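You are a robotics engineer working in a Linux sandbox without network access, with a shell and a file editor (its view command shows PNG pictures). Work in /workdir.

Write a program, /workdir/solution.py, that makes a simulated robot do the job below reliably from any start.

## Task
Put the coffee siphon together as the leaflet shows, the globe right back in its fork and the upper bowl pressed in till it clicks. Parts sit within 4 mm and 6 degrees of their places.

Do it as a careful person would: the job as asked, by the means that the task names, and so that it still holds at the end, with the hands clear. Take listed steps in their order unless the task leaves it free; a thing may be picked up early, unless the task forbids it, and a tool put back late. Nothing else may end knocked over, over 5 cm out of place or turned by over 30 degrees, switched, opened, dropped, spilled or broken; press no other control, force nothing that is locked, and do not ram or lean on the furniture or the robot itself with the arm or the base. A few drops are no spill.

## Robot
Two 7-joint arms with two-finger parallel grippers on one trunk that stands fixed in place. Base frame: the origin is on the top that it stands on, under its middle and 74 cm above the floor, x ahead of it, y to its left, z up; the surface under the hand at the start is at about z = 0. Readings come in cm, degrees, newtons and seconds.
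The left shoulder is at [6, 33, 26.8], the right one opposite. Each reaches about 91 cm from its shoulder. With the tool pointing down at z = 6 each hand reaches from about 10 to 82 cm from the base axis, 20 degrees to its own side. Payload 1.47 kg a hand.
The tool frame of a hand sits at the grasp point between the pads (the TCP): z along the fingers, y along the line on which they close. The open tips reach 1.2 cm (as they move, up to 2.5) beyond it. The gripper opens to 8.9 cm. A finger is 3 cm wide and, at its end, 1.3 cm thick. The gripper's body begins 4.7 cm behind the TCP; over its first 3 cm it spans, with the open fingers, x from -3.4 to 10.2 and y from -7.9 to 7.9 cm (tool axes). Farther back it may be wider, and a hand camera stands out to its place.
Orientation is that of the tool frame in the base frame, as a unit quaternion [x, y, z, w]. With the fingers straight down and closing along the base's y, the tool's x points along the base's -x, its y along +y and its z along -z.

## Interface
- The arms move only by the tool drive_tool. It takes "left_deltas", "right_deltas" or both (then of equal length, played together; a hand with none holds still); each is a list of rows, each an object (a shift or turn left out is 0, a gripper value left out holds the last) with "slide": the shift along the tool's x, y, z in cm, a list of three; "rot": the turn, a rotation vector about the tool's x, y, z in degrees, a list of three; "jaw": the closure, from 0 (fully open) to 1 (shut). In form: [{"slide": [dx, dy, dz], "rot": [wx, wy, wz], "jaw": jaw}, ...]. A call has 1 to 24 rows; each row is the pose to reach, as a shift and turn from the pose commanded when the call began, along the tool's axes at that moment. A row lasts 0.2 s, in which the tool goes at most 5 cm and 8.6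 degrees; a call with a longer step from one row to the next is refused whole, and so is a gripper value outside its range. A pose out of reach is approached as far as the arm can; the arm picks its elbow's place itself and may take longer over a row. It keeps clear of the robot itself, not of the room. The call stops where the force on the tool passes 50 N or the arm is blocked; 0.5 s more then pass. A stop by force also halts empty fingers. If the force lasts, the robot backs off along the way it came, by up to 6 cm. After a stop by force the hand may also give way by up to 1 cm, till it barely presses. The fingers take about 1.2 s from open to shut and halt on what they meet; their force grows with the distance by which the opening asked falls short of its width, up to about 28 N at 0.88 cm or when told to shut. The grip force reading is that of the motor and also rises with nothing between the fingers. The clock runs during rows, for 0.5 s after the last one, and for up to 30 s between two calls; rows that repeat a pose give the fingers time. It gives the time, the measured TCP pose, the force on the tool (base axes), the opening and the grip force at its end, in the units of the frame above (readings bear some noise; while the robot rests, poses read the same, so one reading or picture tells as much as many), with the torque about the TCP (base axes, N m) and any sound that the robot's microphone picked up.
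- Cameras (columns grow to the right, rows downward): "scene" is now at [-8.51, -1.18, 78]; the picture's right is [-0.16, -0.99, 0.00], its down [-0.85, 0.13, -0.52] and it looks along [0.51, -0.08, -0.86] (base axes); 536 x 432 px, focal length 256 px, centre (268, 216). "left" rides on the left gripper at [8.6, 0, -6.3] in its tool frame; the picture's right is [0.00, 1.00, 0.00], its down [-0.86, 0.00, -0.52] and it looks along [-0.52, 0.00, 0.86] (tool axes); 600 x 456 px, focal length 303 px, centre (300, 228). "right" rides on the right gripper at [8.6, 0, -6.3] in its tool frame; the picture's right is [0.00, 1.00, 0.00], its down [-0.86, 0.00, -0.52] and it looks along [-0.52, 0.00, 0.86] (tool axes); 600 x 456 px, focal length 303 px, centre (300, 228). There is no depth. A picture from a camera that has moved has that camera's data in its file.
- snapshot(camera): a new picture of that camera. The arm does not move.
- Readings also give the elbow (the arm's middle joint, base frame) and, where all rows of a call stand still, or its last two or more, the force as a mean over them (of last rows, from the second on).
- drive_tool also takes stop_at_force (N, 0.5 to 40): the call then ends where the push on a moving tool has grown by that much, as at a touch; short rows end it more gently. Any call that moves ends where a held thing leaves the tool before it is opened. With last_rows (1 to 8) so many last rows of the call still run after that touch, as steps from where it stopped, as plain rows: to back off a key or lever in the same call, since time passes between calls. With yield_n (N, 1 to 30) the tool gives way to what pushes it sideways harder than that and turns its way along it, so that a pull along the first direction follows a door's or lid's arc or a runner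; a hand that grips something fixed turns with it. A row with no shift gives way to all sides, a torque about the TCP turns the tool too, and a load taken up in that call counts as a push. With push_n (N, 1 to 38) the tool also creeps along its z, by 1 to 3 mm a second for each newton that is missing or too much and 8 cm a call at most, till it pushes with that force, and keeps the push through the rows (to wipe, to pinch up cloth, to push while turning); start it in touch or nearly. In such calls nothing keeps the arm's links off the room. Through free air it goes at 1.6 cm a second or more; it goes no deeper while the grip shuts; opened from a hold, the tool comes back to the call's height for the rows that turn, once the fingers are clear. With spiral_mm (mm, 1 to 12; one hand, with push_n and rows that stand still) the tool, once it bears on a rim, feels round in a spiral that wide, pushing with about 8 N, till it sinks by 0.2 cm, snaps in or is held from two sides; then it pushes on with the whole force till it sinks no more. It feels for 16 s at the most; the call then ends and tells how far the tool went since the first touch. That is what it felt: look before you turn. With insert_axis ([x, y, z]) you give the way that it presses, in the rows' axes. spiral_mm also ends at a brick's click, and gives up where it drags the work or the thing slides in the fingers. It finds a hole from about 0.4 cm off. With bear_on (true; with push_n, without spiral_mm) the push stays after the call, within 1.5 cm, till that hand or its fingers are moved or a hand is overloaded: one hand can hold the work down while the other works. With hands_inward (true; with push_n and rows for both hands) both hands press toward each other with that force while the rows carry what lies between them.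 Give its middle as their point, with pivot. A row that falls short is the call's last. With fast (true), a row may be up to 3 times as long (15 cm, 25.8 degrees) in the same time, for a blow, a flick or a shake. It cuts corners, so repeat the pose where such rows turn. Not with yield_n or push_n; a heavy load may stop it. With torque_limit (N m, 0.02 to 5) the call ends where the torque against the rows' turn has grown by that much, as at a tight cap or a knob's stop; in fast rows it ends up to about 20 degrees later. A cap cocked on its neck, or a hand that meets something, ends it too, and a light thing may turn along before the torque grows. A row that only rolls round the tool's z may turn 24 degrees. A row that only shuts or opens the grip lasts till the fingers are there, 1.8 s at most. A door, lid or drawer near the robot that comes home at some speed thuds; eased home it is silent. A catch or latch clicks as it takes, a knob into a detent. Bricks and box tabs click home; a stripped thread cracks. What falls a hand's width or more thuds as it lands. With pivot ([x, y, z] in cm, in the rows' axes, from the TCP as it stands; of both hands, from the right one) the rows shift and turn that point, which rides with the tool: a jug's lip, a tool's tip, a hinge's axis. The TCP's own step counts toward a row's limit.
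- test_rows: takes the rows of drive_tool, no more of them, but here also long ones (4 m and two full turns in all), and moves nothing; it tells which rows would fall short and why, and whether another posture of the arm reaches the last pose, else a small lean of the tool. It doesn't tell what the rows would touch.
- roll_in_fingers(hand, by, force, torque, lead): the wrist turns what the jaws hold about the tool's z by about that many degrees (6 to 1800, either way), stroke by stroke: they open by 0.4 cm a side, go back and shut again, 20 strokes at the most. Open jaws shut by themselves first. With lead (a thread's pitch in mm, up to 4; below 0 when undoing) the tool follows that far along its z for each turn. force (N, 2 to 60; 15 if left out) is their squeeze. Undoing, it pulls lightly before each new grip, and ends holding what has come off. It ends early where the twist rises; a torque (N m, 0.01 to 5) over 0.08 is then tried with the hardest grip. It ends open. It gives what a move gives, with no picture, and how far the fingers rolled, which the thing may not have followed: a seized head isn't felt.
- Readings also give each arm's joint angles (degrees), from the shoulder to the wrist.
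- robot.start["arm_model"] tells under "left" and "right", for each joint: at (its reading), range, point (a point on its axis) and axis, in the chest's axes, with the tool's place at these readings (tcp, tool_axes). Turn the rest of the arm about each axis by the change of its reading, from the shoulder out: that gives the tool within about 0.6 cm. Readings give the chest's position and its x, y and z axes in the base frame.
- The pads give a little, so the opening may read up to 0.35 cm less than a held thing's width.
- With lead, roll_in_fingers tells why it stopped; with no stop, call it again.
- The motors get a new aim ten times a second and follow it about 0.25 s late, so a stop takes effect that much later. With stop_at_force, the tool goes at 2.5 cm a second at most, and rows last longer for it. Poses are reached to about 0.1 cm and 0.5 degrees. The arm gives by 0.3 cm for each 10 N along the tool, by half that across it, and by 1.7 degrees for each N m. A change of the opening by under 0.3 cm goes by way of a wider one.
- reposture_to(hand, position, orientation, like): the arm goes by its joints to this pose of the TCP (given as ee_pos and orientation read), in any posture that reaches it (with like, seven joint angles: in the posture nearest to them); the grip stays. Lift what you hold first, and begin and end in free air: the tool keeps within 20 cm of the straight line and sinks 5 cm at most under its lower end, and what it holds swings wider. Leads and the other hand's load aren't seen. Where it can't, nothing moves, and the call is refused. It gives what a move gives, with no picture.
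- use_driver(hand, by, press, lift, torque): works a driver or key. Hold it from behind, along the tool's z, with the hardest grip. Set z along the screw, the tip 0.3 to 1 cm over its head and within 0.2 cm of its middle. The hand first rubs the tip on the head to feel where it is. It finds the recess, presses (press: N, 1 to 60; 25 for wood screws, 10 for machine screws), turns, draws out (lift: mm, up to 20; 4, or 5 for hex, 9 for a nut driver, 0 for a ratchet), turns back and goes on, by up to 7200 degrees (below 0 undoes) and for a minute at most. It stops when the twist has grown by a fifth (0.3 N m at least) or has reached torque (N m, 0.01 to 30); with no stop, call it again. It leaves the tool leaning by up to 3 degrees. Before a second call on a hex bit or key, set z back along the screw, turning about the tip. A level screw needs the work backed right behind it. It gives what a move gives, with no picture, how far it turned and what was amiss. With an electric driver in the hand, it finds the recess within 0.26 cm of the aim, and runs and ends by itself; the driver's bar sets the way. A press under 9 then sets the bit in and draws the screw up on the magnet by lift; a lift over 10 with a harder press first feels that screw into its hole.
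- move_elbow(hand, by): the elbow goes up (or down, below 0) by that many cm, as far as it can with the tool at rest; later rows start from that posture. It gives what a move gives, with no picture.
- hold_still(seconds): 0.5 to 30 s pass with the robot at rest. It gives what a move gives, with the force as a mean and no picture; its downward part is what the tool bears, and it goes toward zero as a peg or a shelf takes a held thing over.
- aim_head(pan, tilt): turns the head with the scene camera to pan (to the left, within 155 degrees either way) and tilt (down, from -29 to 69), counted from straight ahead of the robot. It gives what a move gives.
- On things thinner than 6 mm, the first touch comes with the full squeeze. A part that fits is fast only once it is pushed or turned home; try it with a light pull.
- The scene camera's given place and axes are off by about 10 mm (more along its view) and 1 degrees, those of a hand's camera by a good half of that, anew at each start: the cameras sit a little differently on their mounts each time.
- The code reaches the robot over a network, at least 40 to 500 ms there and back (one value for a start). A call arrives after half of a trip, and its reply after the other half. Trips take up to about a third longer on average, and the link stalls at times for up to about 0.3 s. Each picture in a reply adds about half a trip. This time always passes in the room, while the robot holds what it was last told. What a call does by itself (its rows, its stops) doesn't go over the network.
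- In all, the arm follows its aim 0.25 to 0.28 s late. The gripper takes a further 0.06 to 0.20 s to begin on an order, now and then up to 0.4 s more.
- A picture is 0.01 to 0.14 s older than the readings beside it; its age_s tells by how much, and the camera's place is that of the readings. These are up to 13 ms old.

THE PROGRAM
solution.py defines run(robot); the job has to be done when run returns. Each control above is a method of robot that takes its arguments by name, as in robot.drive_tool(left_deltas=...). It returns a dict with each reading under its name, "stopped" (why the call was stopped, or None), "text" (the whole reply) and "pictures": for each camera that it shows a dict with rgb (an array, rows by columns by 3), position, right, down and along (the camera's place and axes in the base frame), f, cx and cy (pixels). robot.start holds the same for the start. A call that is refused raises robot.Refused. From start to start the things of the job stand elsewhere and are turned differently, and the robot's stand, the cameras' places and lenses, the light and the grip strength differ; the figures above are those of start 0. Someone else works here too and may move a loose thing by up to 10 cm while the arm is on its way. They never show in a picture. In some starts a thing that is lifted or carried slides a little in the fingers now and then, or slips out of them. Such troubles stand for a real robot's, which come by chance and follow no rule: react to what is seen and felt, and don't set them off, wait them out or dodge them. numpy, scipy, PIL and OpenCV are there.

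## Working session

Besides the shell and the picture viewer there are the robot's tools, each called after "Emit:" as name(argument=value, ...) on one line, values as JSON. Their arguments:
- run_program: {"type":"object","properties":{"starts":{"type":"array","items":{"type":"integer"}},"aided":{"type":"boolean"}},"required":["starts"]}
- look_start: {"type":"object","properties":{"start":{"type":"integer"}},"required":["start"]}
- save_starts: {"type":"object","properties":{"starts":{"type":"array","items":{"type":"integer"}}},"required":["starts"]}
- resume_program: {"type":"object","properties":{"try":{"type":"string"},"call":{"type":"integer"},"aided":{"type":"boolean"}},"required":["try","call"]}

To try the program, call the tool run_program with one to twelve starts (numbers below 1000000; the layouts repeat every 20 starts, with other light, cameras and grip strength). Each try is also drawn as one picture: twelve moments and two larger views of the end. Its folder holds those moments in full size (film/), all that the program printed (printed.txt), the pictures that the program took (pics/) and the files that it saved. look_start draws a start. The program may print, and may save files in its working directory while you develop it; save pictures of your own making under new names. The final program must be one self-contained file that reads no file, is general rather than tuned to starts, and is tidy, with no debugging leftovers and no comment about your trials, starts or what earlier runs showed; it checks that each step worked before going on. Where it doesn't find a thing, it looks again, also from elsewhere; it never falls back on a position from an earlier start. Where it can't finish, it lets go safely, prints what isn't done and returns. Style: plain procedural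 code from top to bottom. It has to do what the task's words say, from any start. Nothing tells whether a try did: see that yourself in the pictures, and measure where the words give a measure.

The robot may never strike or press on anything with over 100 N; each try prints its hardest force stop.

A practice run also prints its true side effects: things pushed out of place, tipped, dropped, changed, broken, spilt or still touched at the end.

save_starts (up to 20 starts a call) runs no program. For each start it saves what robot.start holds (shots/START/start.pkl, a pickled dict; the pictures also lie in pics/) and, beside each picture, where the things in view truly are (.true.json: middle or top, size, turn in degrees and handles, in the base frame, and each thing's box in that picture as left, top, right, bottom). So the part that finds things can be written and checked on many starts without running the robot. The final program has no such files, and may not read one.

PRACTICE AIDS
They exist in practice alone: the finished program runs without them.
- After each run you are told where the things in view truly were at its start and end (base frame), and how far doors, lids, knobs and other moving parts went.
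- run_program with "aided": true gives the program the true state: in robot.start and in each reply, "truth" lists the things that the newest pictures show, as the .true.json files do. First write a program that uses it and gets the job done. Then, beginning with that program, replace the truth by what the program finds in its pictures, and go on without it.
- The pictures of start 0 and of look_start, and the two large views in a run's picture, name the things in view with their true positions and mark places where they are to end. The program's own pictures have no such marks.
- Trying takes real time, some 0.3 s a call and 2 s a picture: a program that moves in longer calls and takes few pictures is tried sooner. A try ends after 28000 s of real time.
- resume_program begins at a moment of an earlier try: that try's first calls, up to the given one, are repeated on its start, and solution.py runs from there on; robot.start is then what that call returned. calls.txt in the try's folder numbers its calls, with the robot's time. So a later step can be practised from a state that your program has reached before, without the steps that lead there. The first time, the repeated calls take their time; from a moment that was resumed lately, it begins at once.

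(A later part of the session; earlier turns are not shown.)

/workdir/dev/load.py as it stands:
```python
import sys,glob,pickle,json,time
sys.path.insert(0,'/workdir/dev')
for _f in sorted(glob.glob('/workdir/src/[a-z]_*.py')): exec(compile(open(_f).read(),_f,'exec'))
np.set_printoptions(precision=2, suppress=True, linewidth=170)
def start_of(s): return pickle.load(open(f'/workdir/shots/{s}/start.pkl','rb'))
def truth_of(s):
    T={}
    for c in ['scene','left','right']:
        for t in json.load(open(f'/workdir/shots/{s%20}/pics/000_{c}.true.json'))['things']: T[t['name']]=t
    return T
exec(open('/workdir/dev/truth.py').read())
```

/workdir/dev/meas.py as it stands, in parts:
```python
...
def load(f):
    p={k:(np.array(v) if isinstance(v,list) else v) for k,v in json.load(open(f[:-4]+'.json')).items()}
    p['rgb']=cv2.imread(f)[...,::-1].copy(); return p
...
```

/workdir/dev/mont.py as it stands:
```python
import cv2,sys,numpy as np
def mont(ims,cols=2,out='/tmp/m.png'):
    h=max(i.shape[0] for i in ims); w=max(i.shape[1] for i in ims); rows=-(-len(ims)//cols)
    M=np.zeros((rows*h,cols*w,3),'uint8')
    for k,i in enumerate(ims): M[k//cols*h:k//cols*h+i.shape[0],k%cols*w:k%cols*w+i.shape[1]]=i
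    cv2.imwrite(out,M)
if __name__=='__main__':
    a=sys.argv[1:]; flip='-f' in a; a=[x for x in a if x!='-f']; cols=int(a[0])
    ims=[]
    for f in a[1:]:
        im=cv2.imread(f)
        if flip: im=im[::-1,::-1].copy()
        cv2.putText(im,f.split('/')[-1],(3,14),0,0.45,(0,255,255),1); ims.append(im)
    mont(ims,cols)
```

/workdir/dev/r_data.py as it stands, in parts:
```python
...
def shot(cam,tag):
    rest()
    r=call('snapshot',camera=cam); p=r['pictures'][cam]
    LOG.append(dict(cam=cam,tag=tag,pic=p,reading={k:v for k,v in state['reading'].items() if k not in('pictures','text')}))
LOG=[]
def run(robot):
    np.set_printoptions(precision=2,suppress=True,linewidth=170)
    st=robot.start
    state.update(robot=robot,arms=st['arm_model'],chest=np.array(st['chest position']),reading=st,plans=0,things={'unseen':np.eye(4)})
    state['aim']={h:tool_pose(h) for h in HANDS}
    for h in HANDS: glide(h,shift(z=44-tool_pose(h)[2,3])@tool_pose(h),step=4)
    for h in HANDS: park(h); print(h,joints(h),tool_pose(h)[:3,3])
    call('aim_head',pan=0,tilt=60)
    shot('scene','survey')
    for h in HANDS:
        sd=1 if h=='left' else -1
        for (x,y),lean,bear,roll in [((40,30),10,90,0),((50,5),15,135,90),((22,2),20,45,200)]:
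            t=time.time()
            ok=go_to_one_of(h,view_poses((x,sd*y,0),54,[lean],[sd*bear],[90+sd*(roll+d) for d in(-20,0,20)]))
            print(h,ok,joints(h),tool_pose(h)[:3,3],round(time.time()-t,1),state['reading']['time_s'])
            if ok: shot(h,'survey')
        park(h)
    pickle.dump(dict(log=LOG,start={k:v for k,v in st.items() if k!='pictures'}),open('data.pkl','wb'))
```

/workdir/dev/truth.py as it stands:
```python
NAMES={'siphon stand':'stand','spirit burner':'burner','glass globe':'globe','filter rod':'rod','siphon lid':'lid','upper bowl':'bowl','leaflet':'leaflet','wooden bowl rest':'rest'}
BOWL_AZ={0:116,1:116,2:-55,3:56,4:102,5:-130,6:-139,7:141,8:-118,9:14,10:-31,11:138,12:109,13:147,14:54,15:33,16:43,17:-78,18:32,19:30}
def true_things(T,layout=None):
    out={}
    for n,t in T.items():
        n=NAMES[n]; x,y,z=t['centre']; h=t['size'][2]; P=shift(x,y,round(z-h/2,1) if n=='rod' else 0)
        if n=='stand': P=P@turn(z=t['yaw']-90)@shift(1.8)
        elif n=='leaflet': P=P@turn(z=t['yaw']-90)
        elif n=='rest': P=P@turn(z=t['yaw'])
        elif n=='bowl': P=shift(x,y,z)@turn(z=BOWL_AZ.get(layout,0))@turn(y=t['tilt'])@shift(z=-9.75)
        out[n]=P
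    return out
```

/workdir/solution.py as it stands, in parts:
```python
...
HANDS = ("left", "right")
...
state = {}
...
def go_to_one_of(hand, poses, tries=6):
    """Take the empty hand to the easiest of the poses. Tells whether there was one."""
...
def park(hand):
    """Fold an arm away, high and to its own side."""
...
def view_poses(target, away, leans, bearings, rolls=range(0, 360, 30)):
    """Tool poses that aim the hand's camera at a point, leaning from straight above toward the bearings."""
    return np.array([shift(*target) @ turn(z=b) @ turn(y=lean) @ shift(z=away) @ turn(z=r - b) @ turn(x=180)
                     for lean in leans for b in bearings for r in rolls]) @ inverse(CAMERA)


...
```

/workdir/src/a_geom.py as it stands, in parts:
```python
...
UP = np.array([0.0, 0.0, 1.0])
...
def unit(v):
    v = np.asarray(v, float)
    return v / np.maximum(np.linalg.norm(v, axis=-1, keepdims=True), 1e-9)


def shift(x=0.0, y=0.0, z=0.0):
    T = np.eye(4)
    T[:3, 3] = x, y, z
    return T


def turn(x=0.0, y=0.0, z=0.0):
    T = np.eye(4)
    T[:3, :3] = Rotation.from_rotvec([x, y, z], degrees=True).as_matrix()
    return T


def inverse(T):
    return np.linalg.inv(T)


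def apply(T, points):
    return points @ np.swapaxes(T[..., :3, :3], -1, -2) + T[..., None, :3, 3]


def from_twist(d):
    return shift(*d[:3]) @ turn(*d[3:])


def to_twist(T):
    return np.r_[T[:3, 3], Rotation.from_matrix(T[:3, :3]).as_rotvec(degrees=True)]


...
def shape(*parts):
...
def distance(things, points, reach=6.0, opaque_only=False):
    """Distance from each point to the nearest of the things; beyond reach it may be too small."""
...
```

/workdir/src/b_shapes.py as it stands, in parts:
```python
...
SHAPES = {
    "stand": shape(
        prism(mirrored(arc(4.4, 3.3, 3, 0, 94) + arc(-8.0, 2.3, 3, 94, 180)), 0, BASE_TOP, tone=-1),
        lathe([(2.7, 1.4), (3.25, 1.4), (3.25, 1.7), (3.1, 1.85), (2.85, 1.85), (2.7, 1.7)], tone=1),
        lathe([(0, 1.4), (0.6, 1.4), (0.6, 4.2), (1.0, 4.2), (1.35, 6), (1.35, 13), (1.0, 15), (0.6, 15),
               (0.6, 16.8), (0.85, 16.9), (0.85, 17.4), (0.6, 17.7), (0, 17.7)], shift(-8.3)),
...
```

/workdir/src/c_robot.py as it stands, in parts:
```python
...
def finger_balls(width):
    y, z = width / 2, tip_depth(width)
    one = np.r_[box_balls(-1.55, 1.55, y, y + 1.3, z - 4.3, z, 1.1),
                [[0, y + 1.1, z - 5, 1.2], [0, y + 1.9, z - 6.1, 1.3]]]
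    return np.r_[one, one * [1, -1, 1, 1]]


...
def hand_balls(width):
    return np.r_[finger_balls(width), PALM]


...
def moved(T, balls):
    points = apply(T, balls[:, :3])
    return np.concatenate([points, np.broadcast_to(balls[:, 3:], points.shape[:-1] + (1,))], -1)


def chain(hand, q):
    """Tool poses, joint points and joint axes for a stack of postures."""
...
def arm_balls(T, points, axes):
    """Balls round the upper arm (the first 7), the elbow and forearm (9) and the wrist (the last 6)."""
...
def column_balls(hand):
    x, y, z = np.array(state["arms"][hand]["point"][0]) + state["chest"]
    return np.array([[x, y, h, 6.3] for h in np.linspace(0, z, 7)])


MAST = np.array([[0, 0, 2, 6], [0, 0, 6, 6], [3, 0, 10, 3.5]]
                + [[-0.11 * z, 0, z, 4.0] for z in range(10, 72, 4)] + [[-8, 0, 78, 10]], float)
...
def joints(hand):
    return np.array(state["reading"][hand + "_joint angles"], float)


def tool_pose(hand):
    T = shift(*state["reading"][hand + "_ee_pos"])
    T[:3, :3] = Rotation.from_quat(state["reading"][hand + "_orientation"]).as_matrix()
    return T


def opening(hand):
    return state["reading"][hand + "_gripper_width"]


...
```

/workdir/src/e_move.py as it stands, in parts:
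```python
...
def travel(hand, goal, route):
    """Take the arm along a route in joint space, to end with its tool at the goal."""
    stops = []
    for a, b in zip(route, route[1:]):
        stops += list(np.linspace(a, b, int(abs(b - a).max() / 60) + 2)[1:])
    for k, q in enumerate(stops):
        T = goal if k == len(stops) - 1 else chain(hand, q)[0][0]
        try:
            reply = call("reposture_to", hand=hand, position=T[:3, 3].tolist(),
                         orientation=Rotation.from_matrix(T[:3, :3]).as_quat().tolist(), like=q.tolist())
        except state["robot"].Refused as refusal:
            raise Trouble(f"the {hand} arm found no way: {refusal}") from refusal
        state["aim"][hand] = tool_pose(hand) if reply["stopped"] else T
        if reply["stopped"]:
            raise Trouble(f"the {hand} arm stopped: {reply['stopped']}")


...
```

View /tmp/m.png

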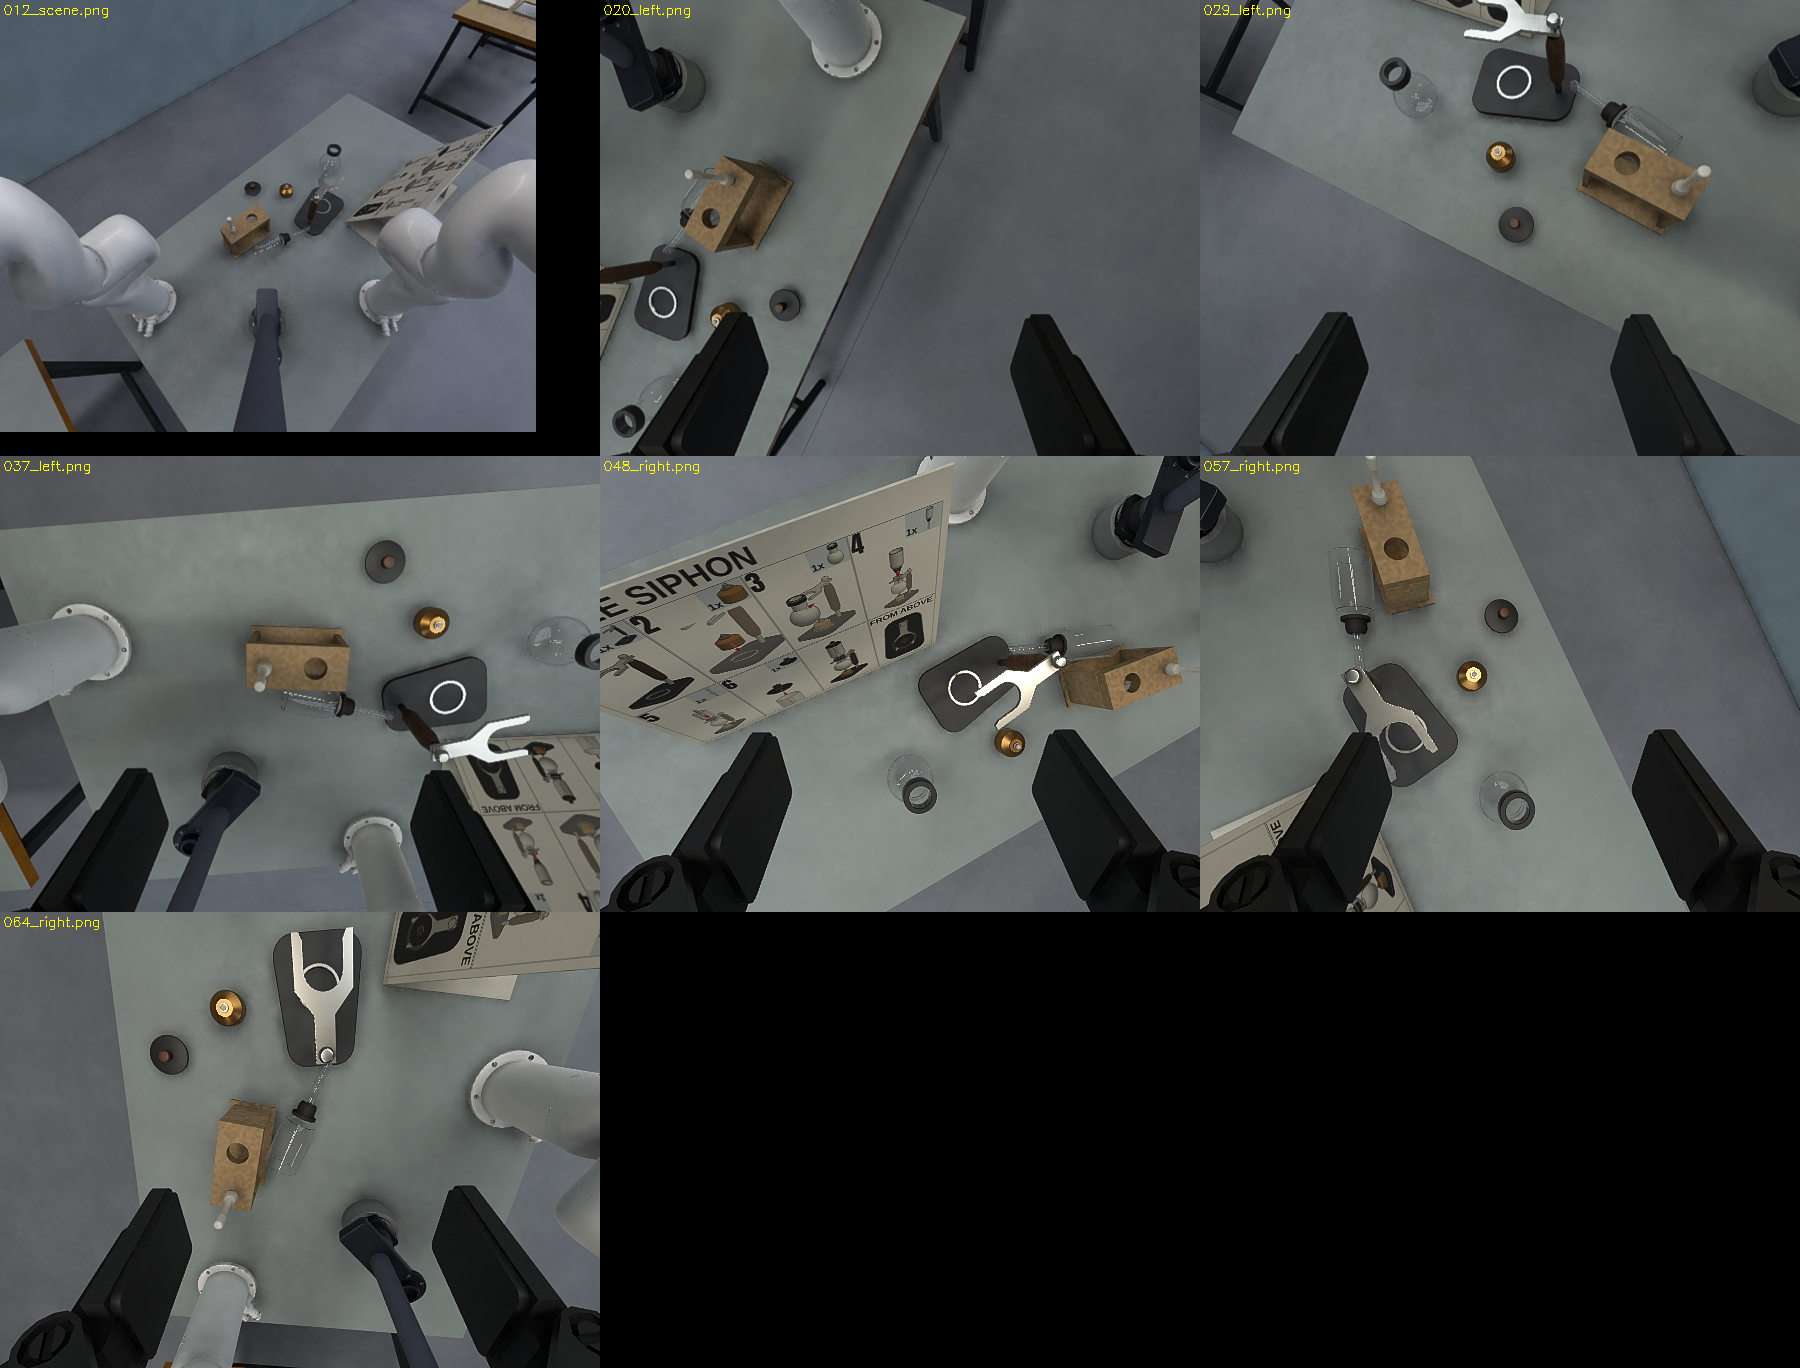

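```bash
cd /workdir; python3 - <<'E'
s=open('dev/r_data.py').read()
s=s.replace("[((40,30),10,90,0),((50,5),15,135,90),((22,2),20,45,200)]","[((50,0),15,135,90),((42,20),12,60,180),((22,0),20,45,260)]")
s=s.replace("    pickle.dump","""    T={}
    for r in [st]+TR:
        for t in r['truth']: T[t['name']]=t
    state['things']=th=true_things(T)
    b=T['upper bowl']['centre']; th.pop('bowl')
    if CLOSE:
      for h in HANDS:
        for n,z,away,lean in [('stand',10,28,35),('stand',10,28,50),('bowl',2.5,24,25),('globe',8,22,45),('burner',2,20,45),('lid',1,20,45),('rod',2,26,45)]:
            c=np.array(b) if n=='bowl' else th[n][:3,3]+[0,0,z]
            b0=np.random.uniform(0,360)
            for k in range(4):
                P=view_poses(c,away,[lean],[b0+90*k+d for d in(-25,0,25)],range(0,360,45))
                P=P[P[:,2,3]>12]
                if go_to_one_of(h,P): shot(h,n); break
        park(h)
    pickle.dump""").replace("log=LOG,","log=LOG,truth=T,").replace("LOG=[]","LOG=[];TR=[];CLOSE=True").replace("p=r['pictures'][cam]","p=r['pictures'][cam]; TR.append(r)")
open('dev/r_data.py','w').write(s)
E
cat src/[a-z]_*.py dev/truth.py dev/r_data.py > solution.py
```

```text
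(no output)
```

Emit:
run_program(starts=[2,13,16], aided=true)

```text
start 2: the program ran to its end; ended at 187 s after 97 calls; force stops 0; side effects: none; picture: runs/008_start2/film.png
truly, at the start (base frame, cm): siphon stand middle [33.3, -14.4, 8.9], turned 122.0 degrees; spirit burner middle [62.9, -15.2, 2.3], turned -23.0 degrees; glass globe middle [58.3, -31.6, 5.6], turned -59.0 degrees; filter rod middle [32.7, 17.6, 12.1], turned 100.0 degrees; siphon lid middle [16.7, 10.0, 1.6], turned 85.0 degrees; upper bowl middle [56.8, -2.8, 2.5], turned 35.0 degrees; leaflet middle [44.4, -52.3, 13.3], turned 137.0 degrees; wooden bowl rest middle [33.5, 13.2, 5.2], turned 100.0 degrees
truly, at the end (base frame, cm): siphon stand middle [33.3, -14.4, 8.9], turned 122.0 degrees; spirit burner middle [62.9, -15.2, 2.3], turned -23.0 degrees; glass globe middle [58.3, -31.6, 5.6], turned -59.0 degrees; filter rod middle [32.7, 17.6, 12.1], turned 100.0 degrees; siphon lid middle [16.7, 10.0, 1.6], turned 85.0 degrees; upper bowl middle [56.8, -2.8, 2.5], turned 35.0 degrees
left [ -49.2  -22.7   -8.6  100.2   -3.1  102.4 -117.7] [21.8  62.08 45.93]
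right [-83.6 -23.6  15.5 100.2   6.2 102.6 142. ] [ 22.12 -61.93  45.97]
left True [ -26.7  -20.6   27.9  111.5   48.9   89.6 -115.8] [43.36 11.82 42.22] 1.6 17.0
left True [-49.5 -43.2  23.5 123.5  45.3  85.9 -45.8] [42.73 29.39 43.33] 2.8 23.2
left True [ 27.5 -14.   20.7  96.8  -5.4 104.4 105.1] [30.84  7.3  42.79] 5.1 32.0
right True [  18.8  -18.    -7.9  113.1   37.4   80.3 -107.9] [ 43.33 -11.94  42.22] 8.5 49.4
right True [ -9.6 -37.7   1.1 125.8  25.   72.  -28.7] [ 42.67 -29.41  43.38] 3.2 56.0
right True [  4.1 -17.5  38.4  96.6  -0.1 104.3  99.1] [30.8  -7.29 42.83] 4.3 64.3

start 13: the program ran to its end; ended at 140 s after 95 calls; force stops 0; side effects: none; picture: runs/008_start13/film.png
truly, at the start (base frame, cm): siphon stand middle [37.7, -13.2, 8.9], turned -28.0 degrees; spirit burner middle [57.2, -15.9, 2.3], turned -83.0 degrees; glass globe middle [43.2, -32.7, 5.6], turned -65.0 degrees; filter rod middle [17.5, -0.7, 12.1], turned 135.0 degrees; siphon lid middle [49.5, -1.1, 1.6], turned 70.0 degrees; upper bowl middle [26.1, 5.0, 2.5], turned -123.0 degrees; leaflet middle [30.1, -58.0, 13.3], turned 136.0 degrees; wooden bowl rest middle [20.7, -3.9, 5.2], turned 135.0 degrees
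truly, at the end (base frame, cm): siphon stand middle [37.7, -13.2, 8.9], turned -28.0 degrees; spirit burner middle [57.2, -15.9, 2.3], turned -83.0 degrees; glass globe middle [43.2, -32.7, 5.6], turned -65.0 degrees; filter rod middle [17.5, -0.7, 12.1], turned 135.0 degrees; siphon lid middle [49.5, -1.1, 1.6], turned 70.0 degrees; upper bowl middle [26.1, 5.0, 2.5], turned -123.0 degrees; leaflet middle [30.1, -58.0, 13.3], turned 136.0 degrees
left [ -24.6  -25.5  -24.   100.   -10.6  103.3 -139.1] [22.22 61.99 45.95]
right [-78.  -23.2  11.3 100.3   4.7 102.3 143.5] [ 21.88 -62.05  46.  ]
left True [  -8.3  -18.6   13.7  112.4   44.2   85.2 -112.9] [43.38 11.97 42.22] 1.9 14.3
left True [-32.1 -39.7  14.7 124.9  36.8  78.2 -38.6] [42.72 29.3  43.33] 3.0 20.0
left True [ 28.3 -13.7  20.2  96.4  -5.5 104.7 105.2] [30.77  7.23 42.89] 4.2 27.3
right True [  17.5  -17.8   -6.9  112.9   37.7   80.6 -108.1] [ 43.39 -11.91  42.19] 7.8 41.2
right True [-10.3 -37.7   1.8 125.8  25.3  71.8 -29. ] [ 42.76 -29.36  43.37] 2.1 46.2
right True [  4.4 -17.6  38.2  96.7  -0.3 104.2  99.1] [30.81 -7.34 42.86] 3.9 53.1

start 16: the program ran to its end; ended at 143 s after 88 calls; force stops 0; side effects: none; picture: runs/008_start16/film.png
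truly, at the start (base frame, cm): siphon stand middle [29.5, -15.3, 8.9], turned 49.0 degrees; spirit burner middle [62.8, -18.5, 2.3], turned -177.0 degrees; glass globe middle [44.0, -22.3, 5.6], turned 133.0 degrees; filter rod middle [20.9, 8.8, 12.1], turned 135.0 degrees; siphon lid middle [17.2, -0.4, 1.6], turned -135.0 degrees; upper bowl middle [53.8, 4.2, 2.5], turned 133.0 degrees; leaflet middle [35.1, -52.6, 13.3], turned 135.0 degrees; wooden bowl rest middle [24.0, 5.7, 5.2], turned 135.0 degrees
truly, at the end (base frame, cm): siphon stand middle [29.5, -15.3, 8.9], turned 49.0 degrees; spirit burner middle [62.8, -18.5, 2.3], turned -177.0 degrees; glass globe middle [44.0, -22.3, 5.6], turned 133.0 degrees; filter rod middle [20.9, 8.8, 12.1], turned 135.0 degrees; siphon lid middle [17.2, -0.4, 1.6], turned -135.0 degrees; upper bowl middle [53.8, 4.2, 2.5], turned 133.0 degrees; leaflet middle [35.1, -52.6, 13.3], turned 135.0 degrees
left [ -49.1  -22.9   -8.4  100.4   -3.2  102.3 -117.3] [21.87 61.98 45.91]
right [-79.6 -23.3  12.4 100.3   5.  102.4 143.1] [ 21.84 -62.08  46.  ]
left True [ -26.6  -20.3   27.8  111.4   48.8   89.8 -116.1] [43.36 11.85 42.16] 1.7 13.9
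left True [-49.5 -43.2  23.5 123.6  45.5  85.7 -45.8] [42.77 29.36 43.27] 2.9 19.3
left True [ 27.2 -14.   20.8  96.7  -5.  104.5 104.7] [30.81  7.34 42.82] 4.4 27.3
right True [  17.7  -18.    -6.8  113.1   37.5   80.2 -108. ] [ 43.38 -11.89  42.19] 7.7 44.8
right True [-10.4 -37.8   1.8 125.9  25.2  71.8 -29.1] [ 42.72 -29.42  43.32] 2.4 50.2
right True [  4.1 -17.2  38.5  96.3  -0.2 104.6  99.5] [30.79 -7.25 42.85] 3.8 57.9
```

```bash
cd /workdir; cat > src/d_fit.py <<'E'
# ---------------------------------------------------------------- fitting shapes to the edges in pictures

FIRM = 1e-3
STANDING = (1.5, 1.5, FIRM, FIRM, FIRM, 8)
LYING = (1.5, 1.5, 0.3, FIRM, 4, 10)


def as_picture(camera, shot):
    """What is kept of a shot: the image, the camera, and the robot's parts that hide things in it."""
    pose = shift(*shot["position"])
    pose[:3, :3] = Rotation.from_matrix(np.array([shot["right"], shot["down"], shot["along"]]).T).as_matrix()
    hiding = [MAST[:-1]]
    for hand in HANDS:
        balls = finger_balls(opening(hand)) if hand == camera else hand_balls(opening(hand))
        hiding += [moved(tool_pose(hand), balls[balls[:, 3] > 0] + [0, 0, 0, 0.35]), column_balls(hand),
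                   arm_balls(*chain(hand, joints(hand)))[0]]
    return {"camera": camera, "pose": pose, "f": shot["f"], "centre": np.array([shot["cx"], shot["cy"]]) - 0.5,
            "image": cv2.GaussianBlur(shot["rgb"].astype(np.float32), (0, 0), 0.6), "hiding": np.concatenate(hiding)}


def camera_pose(picture):
    return picture["pose"] @ from_twist(state["errors"][picture["camera"]])


def project(picture, points):
    """Pixels of points, and the points in the camera's frame."""
    local = apply(inverse(camera_pose(picture)), points)
    return picture["centre"] + picture["f"] * local[..., :2] / np.maximum(local[..., 2:], 0.5), local


def in_picture(picture, points, border=6):
    pixels, local = project(picture, points)
    size = np.array(picture["image"].shape[1::-1])
    return (pixels > border).all(-1) & (pixels < size - 1 - border).all(-1) & (local[..., 2] > 2)


def in_sight(eye, points, things, balls, start=0.3):
    """Which points neither the opaque parts of the things nor the balls hide from the eye."""
    way, length = unit(eye - points), np.linalg.norm(eye - points, axis=1)
    centres = balls[:, :3] - eye
    along = -way @ centres.T
    cut = (np.sum(centres ** 2, 1) - along ** 2 < balls[:, 3] ** 2) & (along > 1) & (along < length[:, None])
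    seen, gone = ~cut.any(1), np.full(len(points), float(start))
    busy = np.flatnonzero(seen)
    for _ in range(22):
        if not len(busy):
            break
        d = distance(things, points[busy] + way[busy] * gone[busy, None], 1.5, opaque_only=True)
        seen[busy[d < -0.02]] = False
        gone[busy] += np.maximum(d, 0.25)
        busy = busy[(d >= -0.02) & (gone[busy] < np.minimum(length[busy] - 2, 40))]
    return seen


def contour(picture, name, things):
    """Indices of a thing's edge samples that show in the picture."""
    edges, eye = SHAPES[name]["edges"], camera_pose(picture)[:3, 3]
    facing = np.einsum("nkj,nj->nk", edges[:, 2:], apply(inverse(things[name]), eye[None]) - edges[:, 0]) > 0
    sharp = np.sum(edges[:, 2] * edges[:, 3], 1) < 0.5
    index = np.flatnonzero((facing[:, 0] != facing[:, 1]) | (facing.all(1) & sharp))
    index = index[in_picture(picture, apply(things[name], edges[index, 0]))]
    return index[in_sight(eye, apply(things[name], edges[index, 0]), things, picture["hiding"])]


def find_edges(picture, name, T, index, reach):
    """For each edge sample: how far across the edge the picture shows it, how clearly, and the way across."""
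    edges = SHAPES[name]["edges"][index]
    points, turned = apply(T, edges[:, 0]), edges[:, 1:] @ T[:3, :3].T
    pixels, local = project(picture, points)
    along = project(picture, points + 0.35 * turned[:, 0])[0] - pixels
    spacing, along = np.linalg.norm(along, axis=1), unit(along)
    across = along[:, ::-1] * [1, -1]
    outward = project(picture, points + 0.1 * (turned[:, 1] + turned[:, 2]))[0] - pixels
    across *= np.where(np.sum(across * outward, 1) < 0, -1, 1)[:, None]
    steps = np.arange(-reach - 2, reach + 2.01, 0.5)
    profile = 0
    for offset in (-1.5, 0, 1.5):
        at = (pixels + offset * along)[:, None] + steps[:, None] * across[:, None]
        profile = profile + cv2.remap(picture["image"], at.astype(np.float32), None, cv2.INTER_LINEAR,
                                      borderMode=cv2.BORDER_REPLICATE) / 3
    level = profile.mean((1, 2))[:, None] + 20
    slope = profile[:, 4:-2] - profile[:, 2:-4]
    facing = np.einsum("nkj,nj->nk", turned[:, 1:], camera_pose(picture)[:3, 3] - points) > 0
    tone = SHAPES[name]["tone"][index] * (facing[:, 0] != facing[:, 1])
    strength = np.linalg.norm(slope, axis=2) * np.where(slope.sum(2) * tone[:, None] > 0, 0.4, 1)
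    line = np.linalg.norm(profile[:, 3:-3] - (profile[:, :-6] + profile[:, 6:]) / 2, axis=2)
    strength = np.where(SHAPES[name]["glass"][index, None], line, strength) / level
    middle = strength[:, 1:-1]
    peaks = (middle >= strength[:, :-2]) & (middle >= strength[:, 2:])
    k = np.argmax(peaks * np.sqrt(middle) * np.exp(-0.7 * (steps[4:-4] / reach) ** 2), 1)
    rows = np.arange(len(k))
    a, b, c = (strength[rows, k + i] for i in range(3))
    offset = steps[4:-4][k] + np.clip(0.25 * (c - a) / np.maximum(2 * b - a - c, 1e-6), -0.5, 0.5)
    clarity = peaks[rows, k] * b ** 2 / (b ** 2 + 0.07 ** 2)
    pull = np.c_[across, -np.sum(across * local[:, :2], 1) / local[:, 2]] * picture["f"] / local[:, 2:]
    return offset, clarity, np.minimum(spacing / 4, 1), pull, points, local


def fit(pictures, things, loose, reaches=(6, 4, 3, 2, 2), cameras=()):
    """Move the loose things, and mend the named cameras' errors, till the edges match the pictures.

    loose: for each name a frame, and how far the thing may shift and turn along that frame's axes.
    Returns the poses and, for each loose thing, the share of its edges found and the number looked for.
    """
    first, things, names = dict(things), dict(things), list(loose)
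    slack = np.concatenate([loose[n][1] for n in names] + [CAMERA_SLACK[c] for c in cameras])
    x = np.concatenate([np.zeros(6 * len(names))] + [state["errors"][c] for c in cameras])
    for turn_no, reach in enumerate(reaches):
        if turn_no % 3 == 0:
            samples = {(i, n): contour(p, n, things) for i, p in enumerate(pictures) for n in names}
        rows, offsets, weights, owners = [np.zeros((0, len(x)))], [[]], [np.zeros((0, 2))], [[]]
        for (i, name), index in samples.items():
            if not len(index):
                continue
            offset, clarity, share, pull, points, local = find_edges(pictures[i], name, things[name], index, reach)
            frame, k = loose[name][0], 6 * names.index(name)
            g = pull @ camera_pose(pictures[i])[:3, :3].T @ frame[:3, :3]
            J = np.zeros((len(index), len(x)))
            J[:, k:k + 6] = np.c_[g, np.radians(np.cross(apply(inverse(frame), points) - x[k:k + 3], g))]
            if pictures[i]["camera"] in cameras:
                k = 6 * (len(names) + cameras.index(pictures[i]["camera"]))
                J[:, k:k + 6] = -np.c_[pull, np.radians(np.cross(local, pull))]
            rows.append(J)
            offsets.append(offset)
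            weights.append(np.c_[clarity, share * np.where(SHAPES[name]["glass"][index], 0.5, 1)])
            owners.append([names.index(name)] * len(index))
        J, offset, (clarity, share), owner = (np.concatenate(rows), np.concatenate(offsets),
                                              np.concatenate(weights).T, np.concatenate(owners))
        step = np.zeros(len(x))
        for scale in np.geomspace(reach / 2, max(reach / 5, 0.5), 5):
            weighted = J.T * (clarity * share / (1 + ((offset - J @ step) / scale) ** 2) ** 2 / (2 * scale) ** 2)
            step = np.linalg.solve(weighted @ J + np.diag(slack ** -2.0), weighted @ offset - x / slack ** 2)
        x = x + step
        for k, name in enumerate(names):
            things[name] = loose[name][0] @ from_twist(x[6 * k:6 * k + 6]) @ inverse(loose[name][0]) @ first[name]
        for k, camera in enumerate(cameras, len(names)):
            state["errors"][camera] = x[6 * k:6 * k + 6]
    found = clarity * share * np.exp(-(offset - J @ step) ** 2 / 1.3)
    return things, {n: (found[owner == k].sum() / max(share[owner == k].sum(), 1), int(np.sum(owner == k)))
                    for k, n in enumerate(names)}


CAMERA_SLACK = {"scene": (1.5, 1.5, 2, 1.5, 1.5, 1.5), "left": (0.7, 0.7, 0.7, 0.8, 0.8, 0.8),
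                "right": (0.7, 0.7, 0.7, 0.8, 0.8, 0.8)}


def on_table(name, T):
    """The ways in which a thing on the table can be off its pose."""
    if name != "bowl":
        return T, STANDING[:5] + (STANDING[5] if name in ("stand", "rest", "leaflet") else FIRM,)
    return shift(*apply(T, 10 * UP[None])[0]) @ turn(z=np.degrees(np.arctan2(T[1, 2], T[0, 2]))), LYING


E
cat >> dev/load.py <<'E'
from mont import mont
def load_data(d):
    D=pickle.load(open(d+'/data.pkl','rb')); st=D['start']
    state.clear(); state.update(arms=st['arm_model'],chest=np.array(st['chest position']),reading=st,plans=0,errors={c:np.zeros(6) for c in ('scene','left','right')})
    pics=[]
    for l in D['log']:
        state['reading']=l['reading']; p=as_picture(l['cam'],l['pic']); p['tag']=l['tag']; p['rgb']=l['pic']['rgb']; p['reading']=l['reading']; pics.append(p)
    return D,pics
def overlay(p,things,names=None,z=2,crop=None,gain=1.4):
    im=cv2.resize(np.clip(p['rgb'][...,::-1]*gain,0,255).astype('uint8'),None,fx=z,fy=z,interpolation=cv2.INTER_CUBIC); allp=[]
    for n in names or things:
        i=contour(p,n,things); px=project(p,apply(things[n],SHAPES[n]['edges'][i,0]))[0]
        for u,v in (px+.5)*z-.5: cv2.circle(im,(int(round(u)),int(round(v))),1 if z>2 else 0,(0,0,255) if z>2 else (0,255,255),-1)
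    if crop:
        c=(project(p,np.array([crop[0]]))[0][0]*z).astype(int); h=crop[1]
        im=cv2.copyMakeBorder(im,h,h,h,h,cv2.BORDER_CONSTANT); c=np.clip(c,0,[600*z,456*z]); im=im[c[1]:c[1]+2*h,c[0]:c[0]+2*h]
    return im
E
cat > dev/t_fit.py <<'E'
exec(open('/workdir/dev/load.py').read())
s=int(sys.argv[1]); D,pics=load_data(f'/workdir/runs/008_start{s}')
th0=true_things(D['truth'],s); th=dict(th0)
t=time.time()
names=['stand','rest','globe','burner','lid']
th,sup=fit(pics,th,{n:(th[n],(.04,.04,FIRM,FIRM,FIRM,.4)) for n in names},(12,10,8,6,4,3,2,2),('scene','left','right'))
print(time.time()-t,sup,state['errors'])
th,sup=fit(pics,th,{n:on_table(n,th[n]) for n in th},(10,8,6,4,3,2,2),())
print(time.time()-t,sup)
for n in th: print(n,to_twist(inverse(th0[n])@th[n]))
pickle.dump((th,state['errors']),open(f'/tmp/fit{s}.pkl','wb'))
mont([overlay(p,th) for p in pics[5:9]],2)
print([(i,p['tag']) for i,p in enumerate(pics)])
E
python3 dev/t_fit.py 2
```

```text
7.985338926315308 {'stand': (np.float64(0.4549943433255532), 6564), 'rest': (np.float64(0.6158353430791359), 4712), 'globe': (np.float64(0.471548580054508), 2044), 'burner': (np.float64(0.5361500417231304), 1779), 'lid': (np.float64(0.6586539569782004), 1071)} {'scene': array([-0.1 , -0.31, -0.59,  1.03,  0.2 ,  0.08]), 'left': array([ 0.22, -0.11,  1.02, -0.25,  0.26,  0.35]), 'right': array([-0.67,  0.  ,  0.23, -0.16, -0.03, -0.08])}
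19.179141759872437 {'stand': (np.float64(0.46363645246767043), 6698), 'burner': (np.float64(0.5368996900682931), 1779), 'globe': (np.float64(0.47261204084081415), 2038), 'rod': (np.float64(0.48076694855921837), 634), 'lid': (np.float64(0.6644493499899677), 1070), 'bowl': (np.float64(0.40016437434010443), 3611), 'leaflet': (np.float64(0.48980587469863857), 4769), 'rest': (np.float64(0.6153121977371562), 4764)}
stand [ 0.21 -0.03  0.    0.    0.    0.38]
burner [ 0.01 -0.04 -0.   -0.   -0.   -0.  ]
globe [-0.02 -0.02  0.    0.    0.    0.01]
rod [ 0.09  0.01  0.    0.   -0.    0.  ]
lid [ 0.1  -0.02 -0.   -0.   -0.    0.  ]
bowl [-0.15 -0.38 -0.03 -2.45  0.79  0.48]
leaflet [-0.45 -0.08  0.    0.   -0.   -0.75]
rest [ 0.02 -0.05 -0.    0.    0.    0.05]
[(0, 'survey'), (1, 'survey'), (2, 'survey'), (3, 'survey'), (4, 'survey'), (5, 'survey'), (6, 'survey'), (7, 'stand'), (8, 'stand'), (9, 'bowl'), (10, 'globe'), (11, 'burner'), (12, 'rod'), (13, 'stand'), (14, 'stand'), (15, 'bowl'), (16, 'globe'), (17, 'burner'), (18, 'rod')]
```

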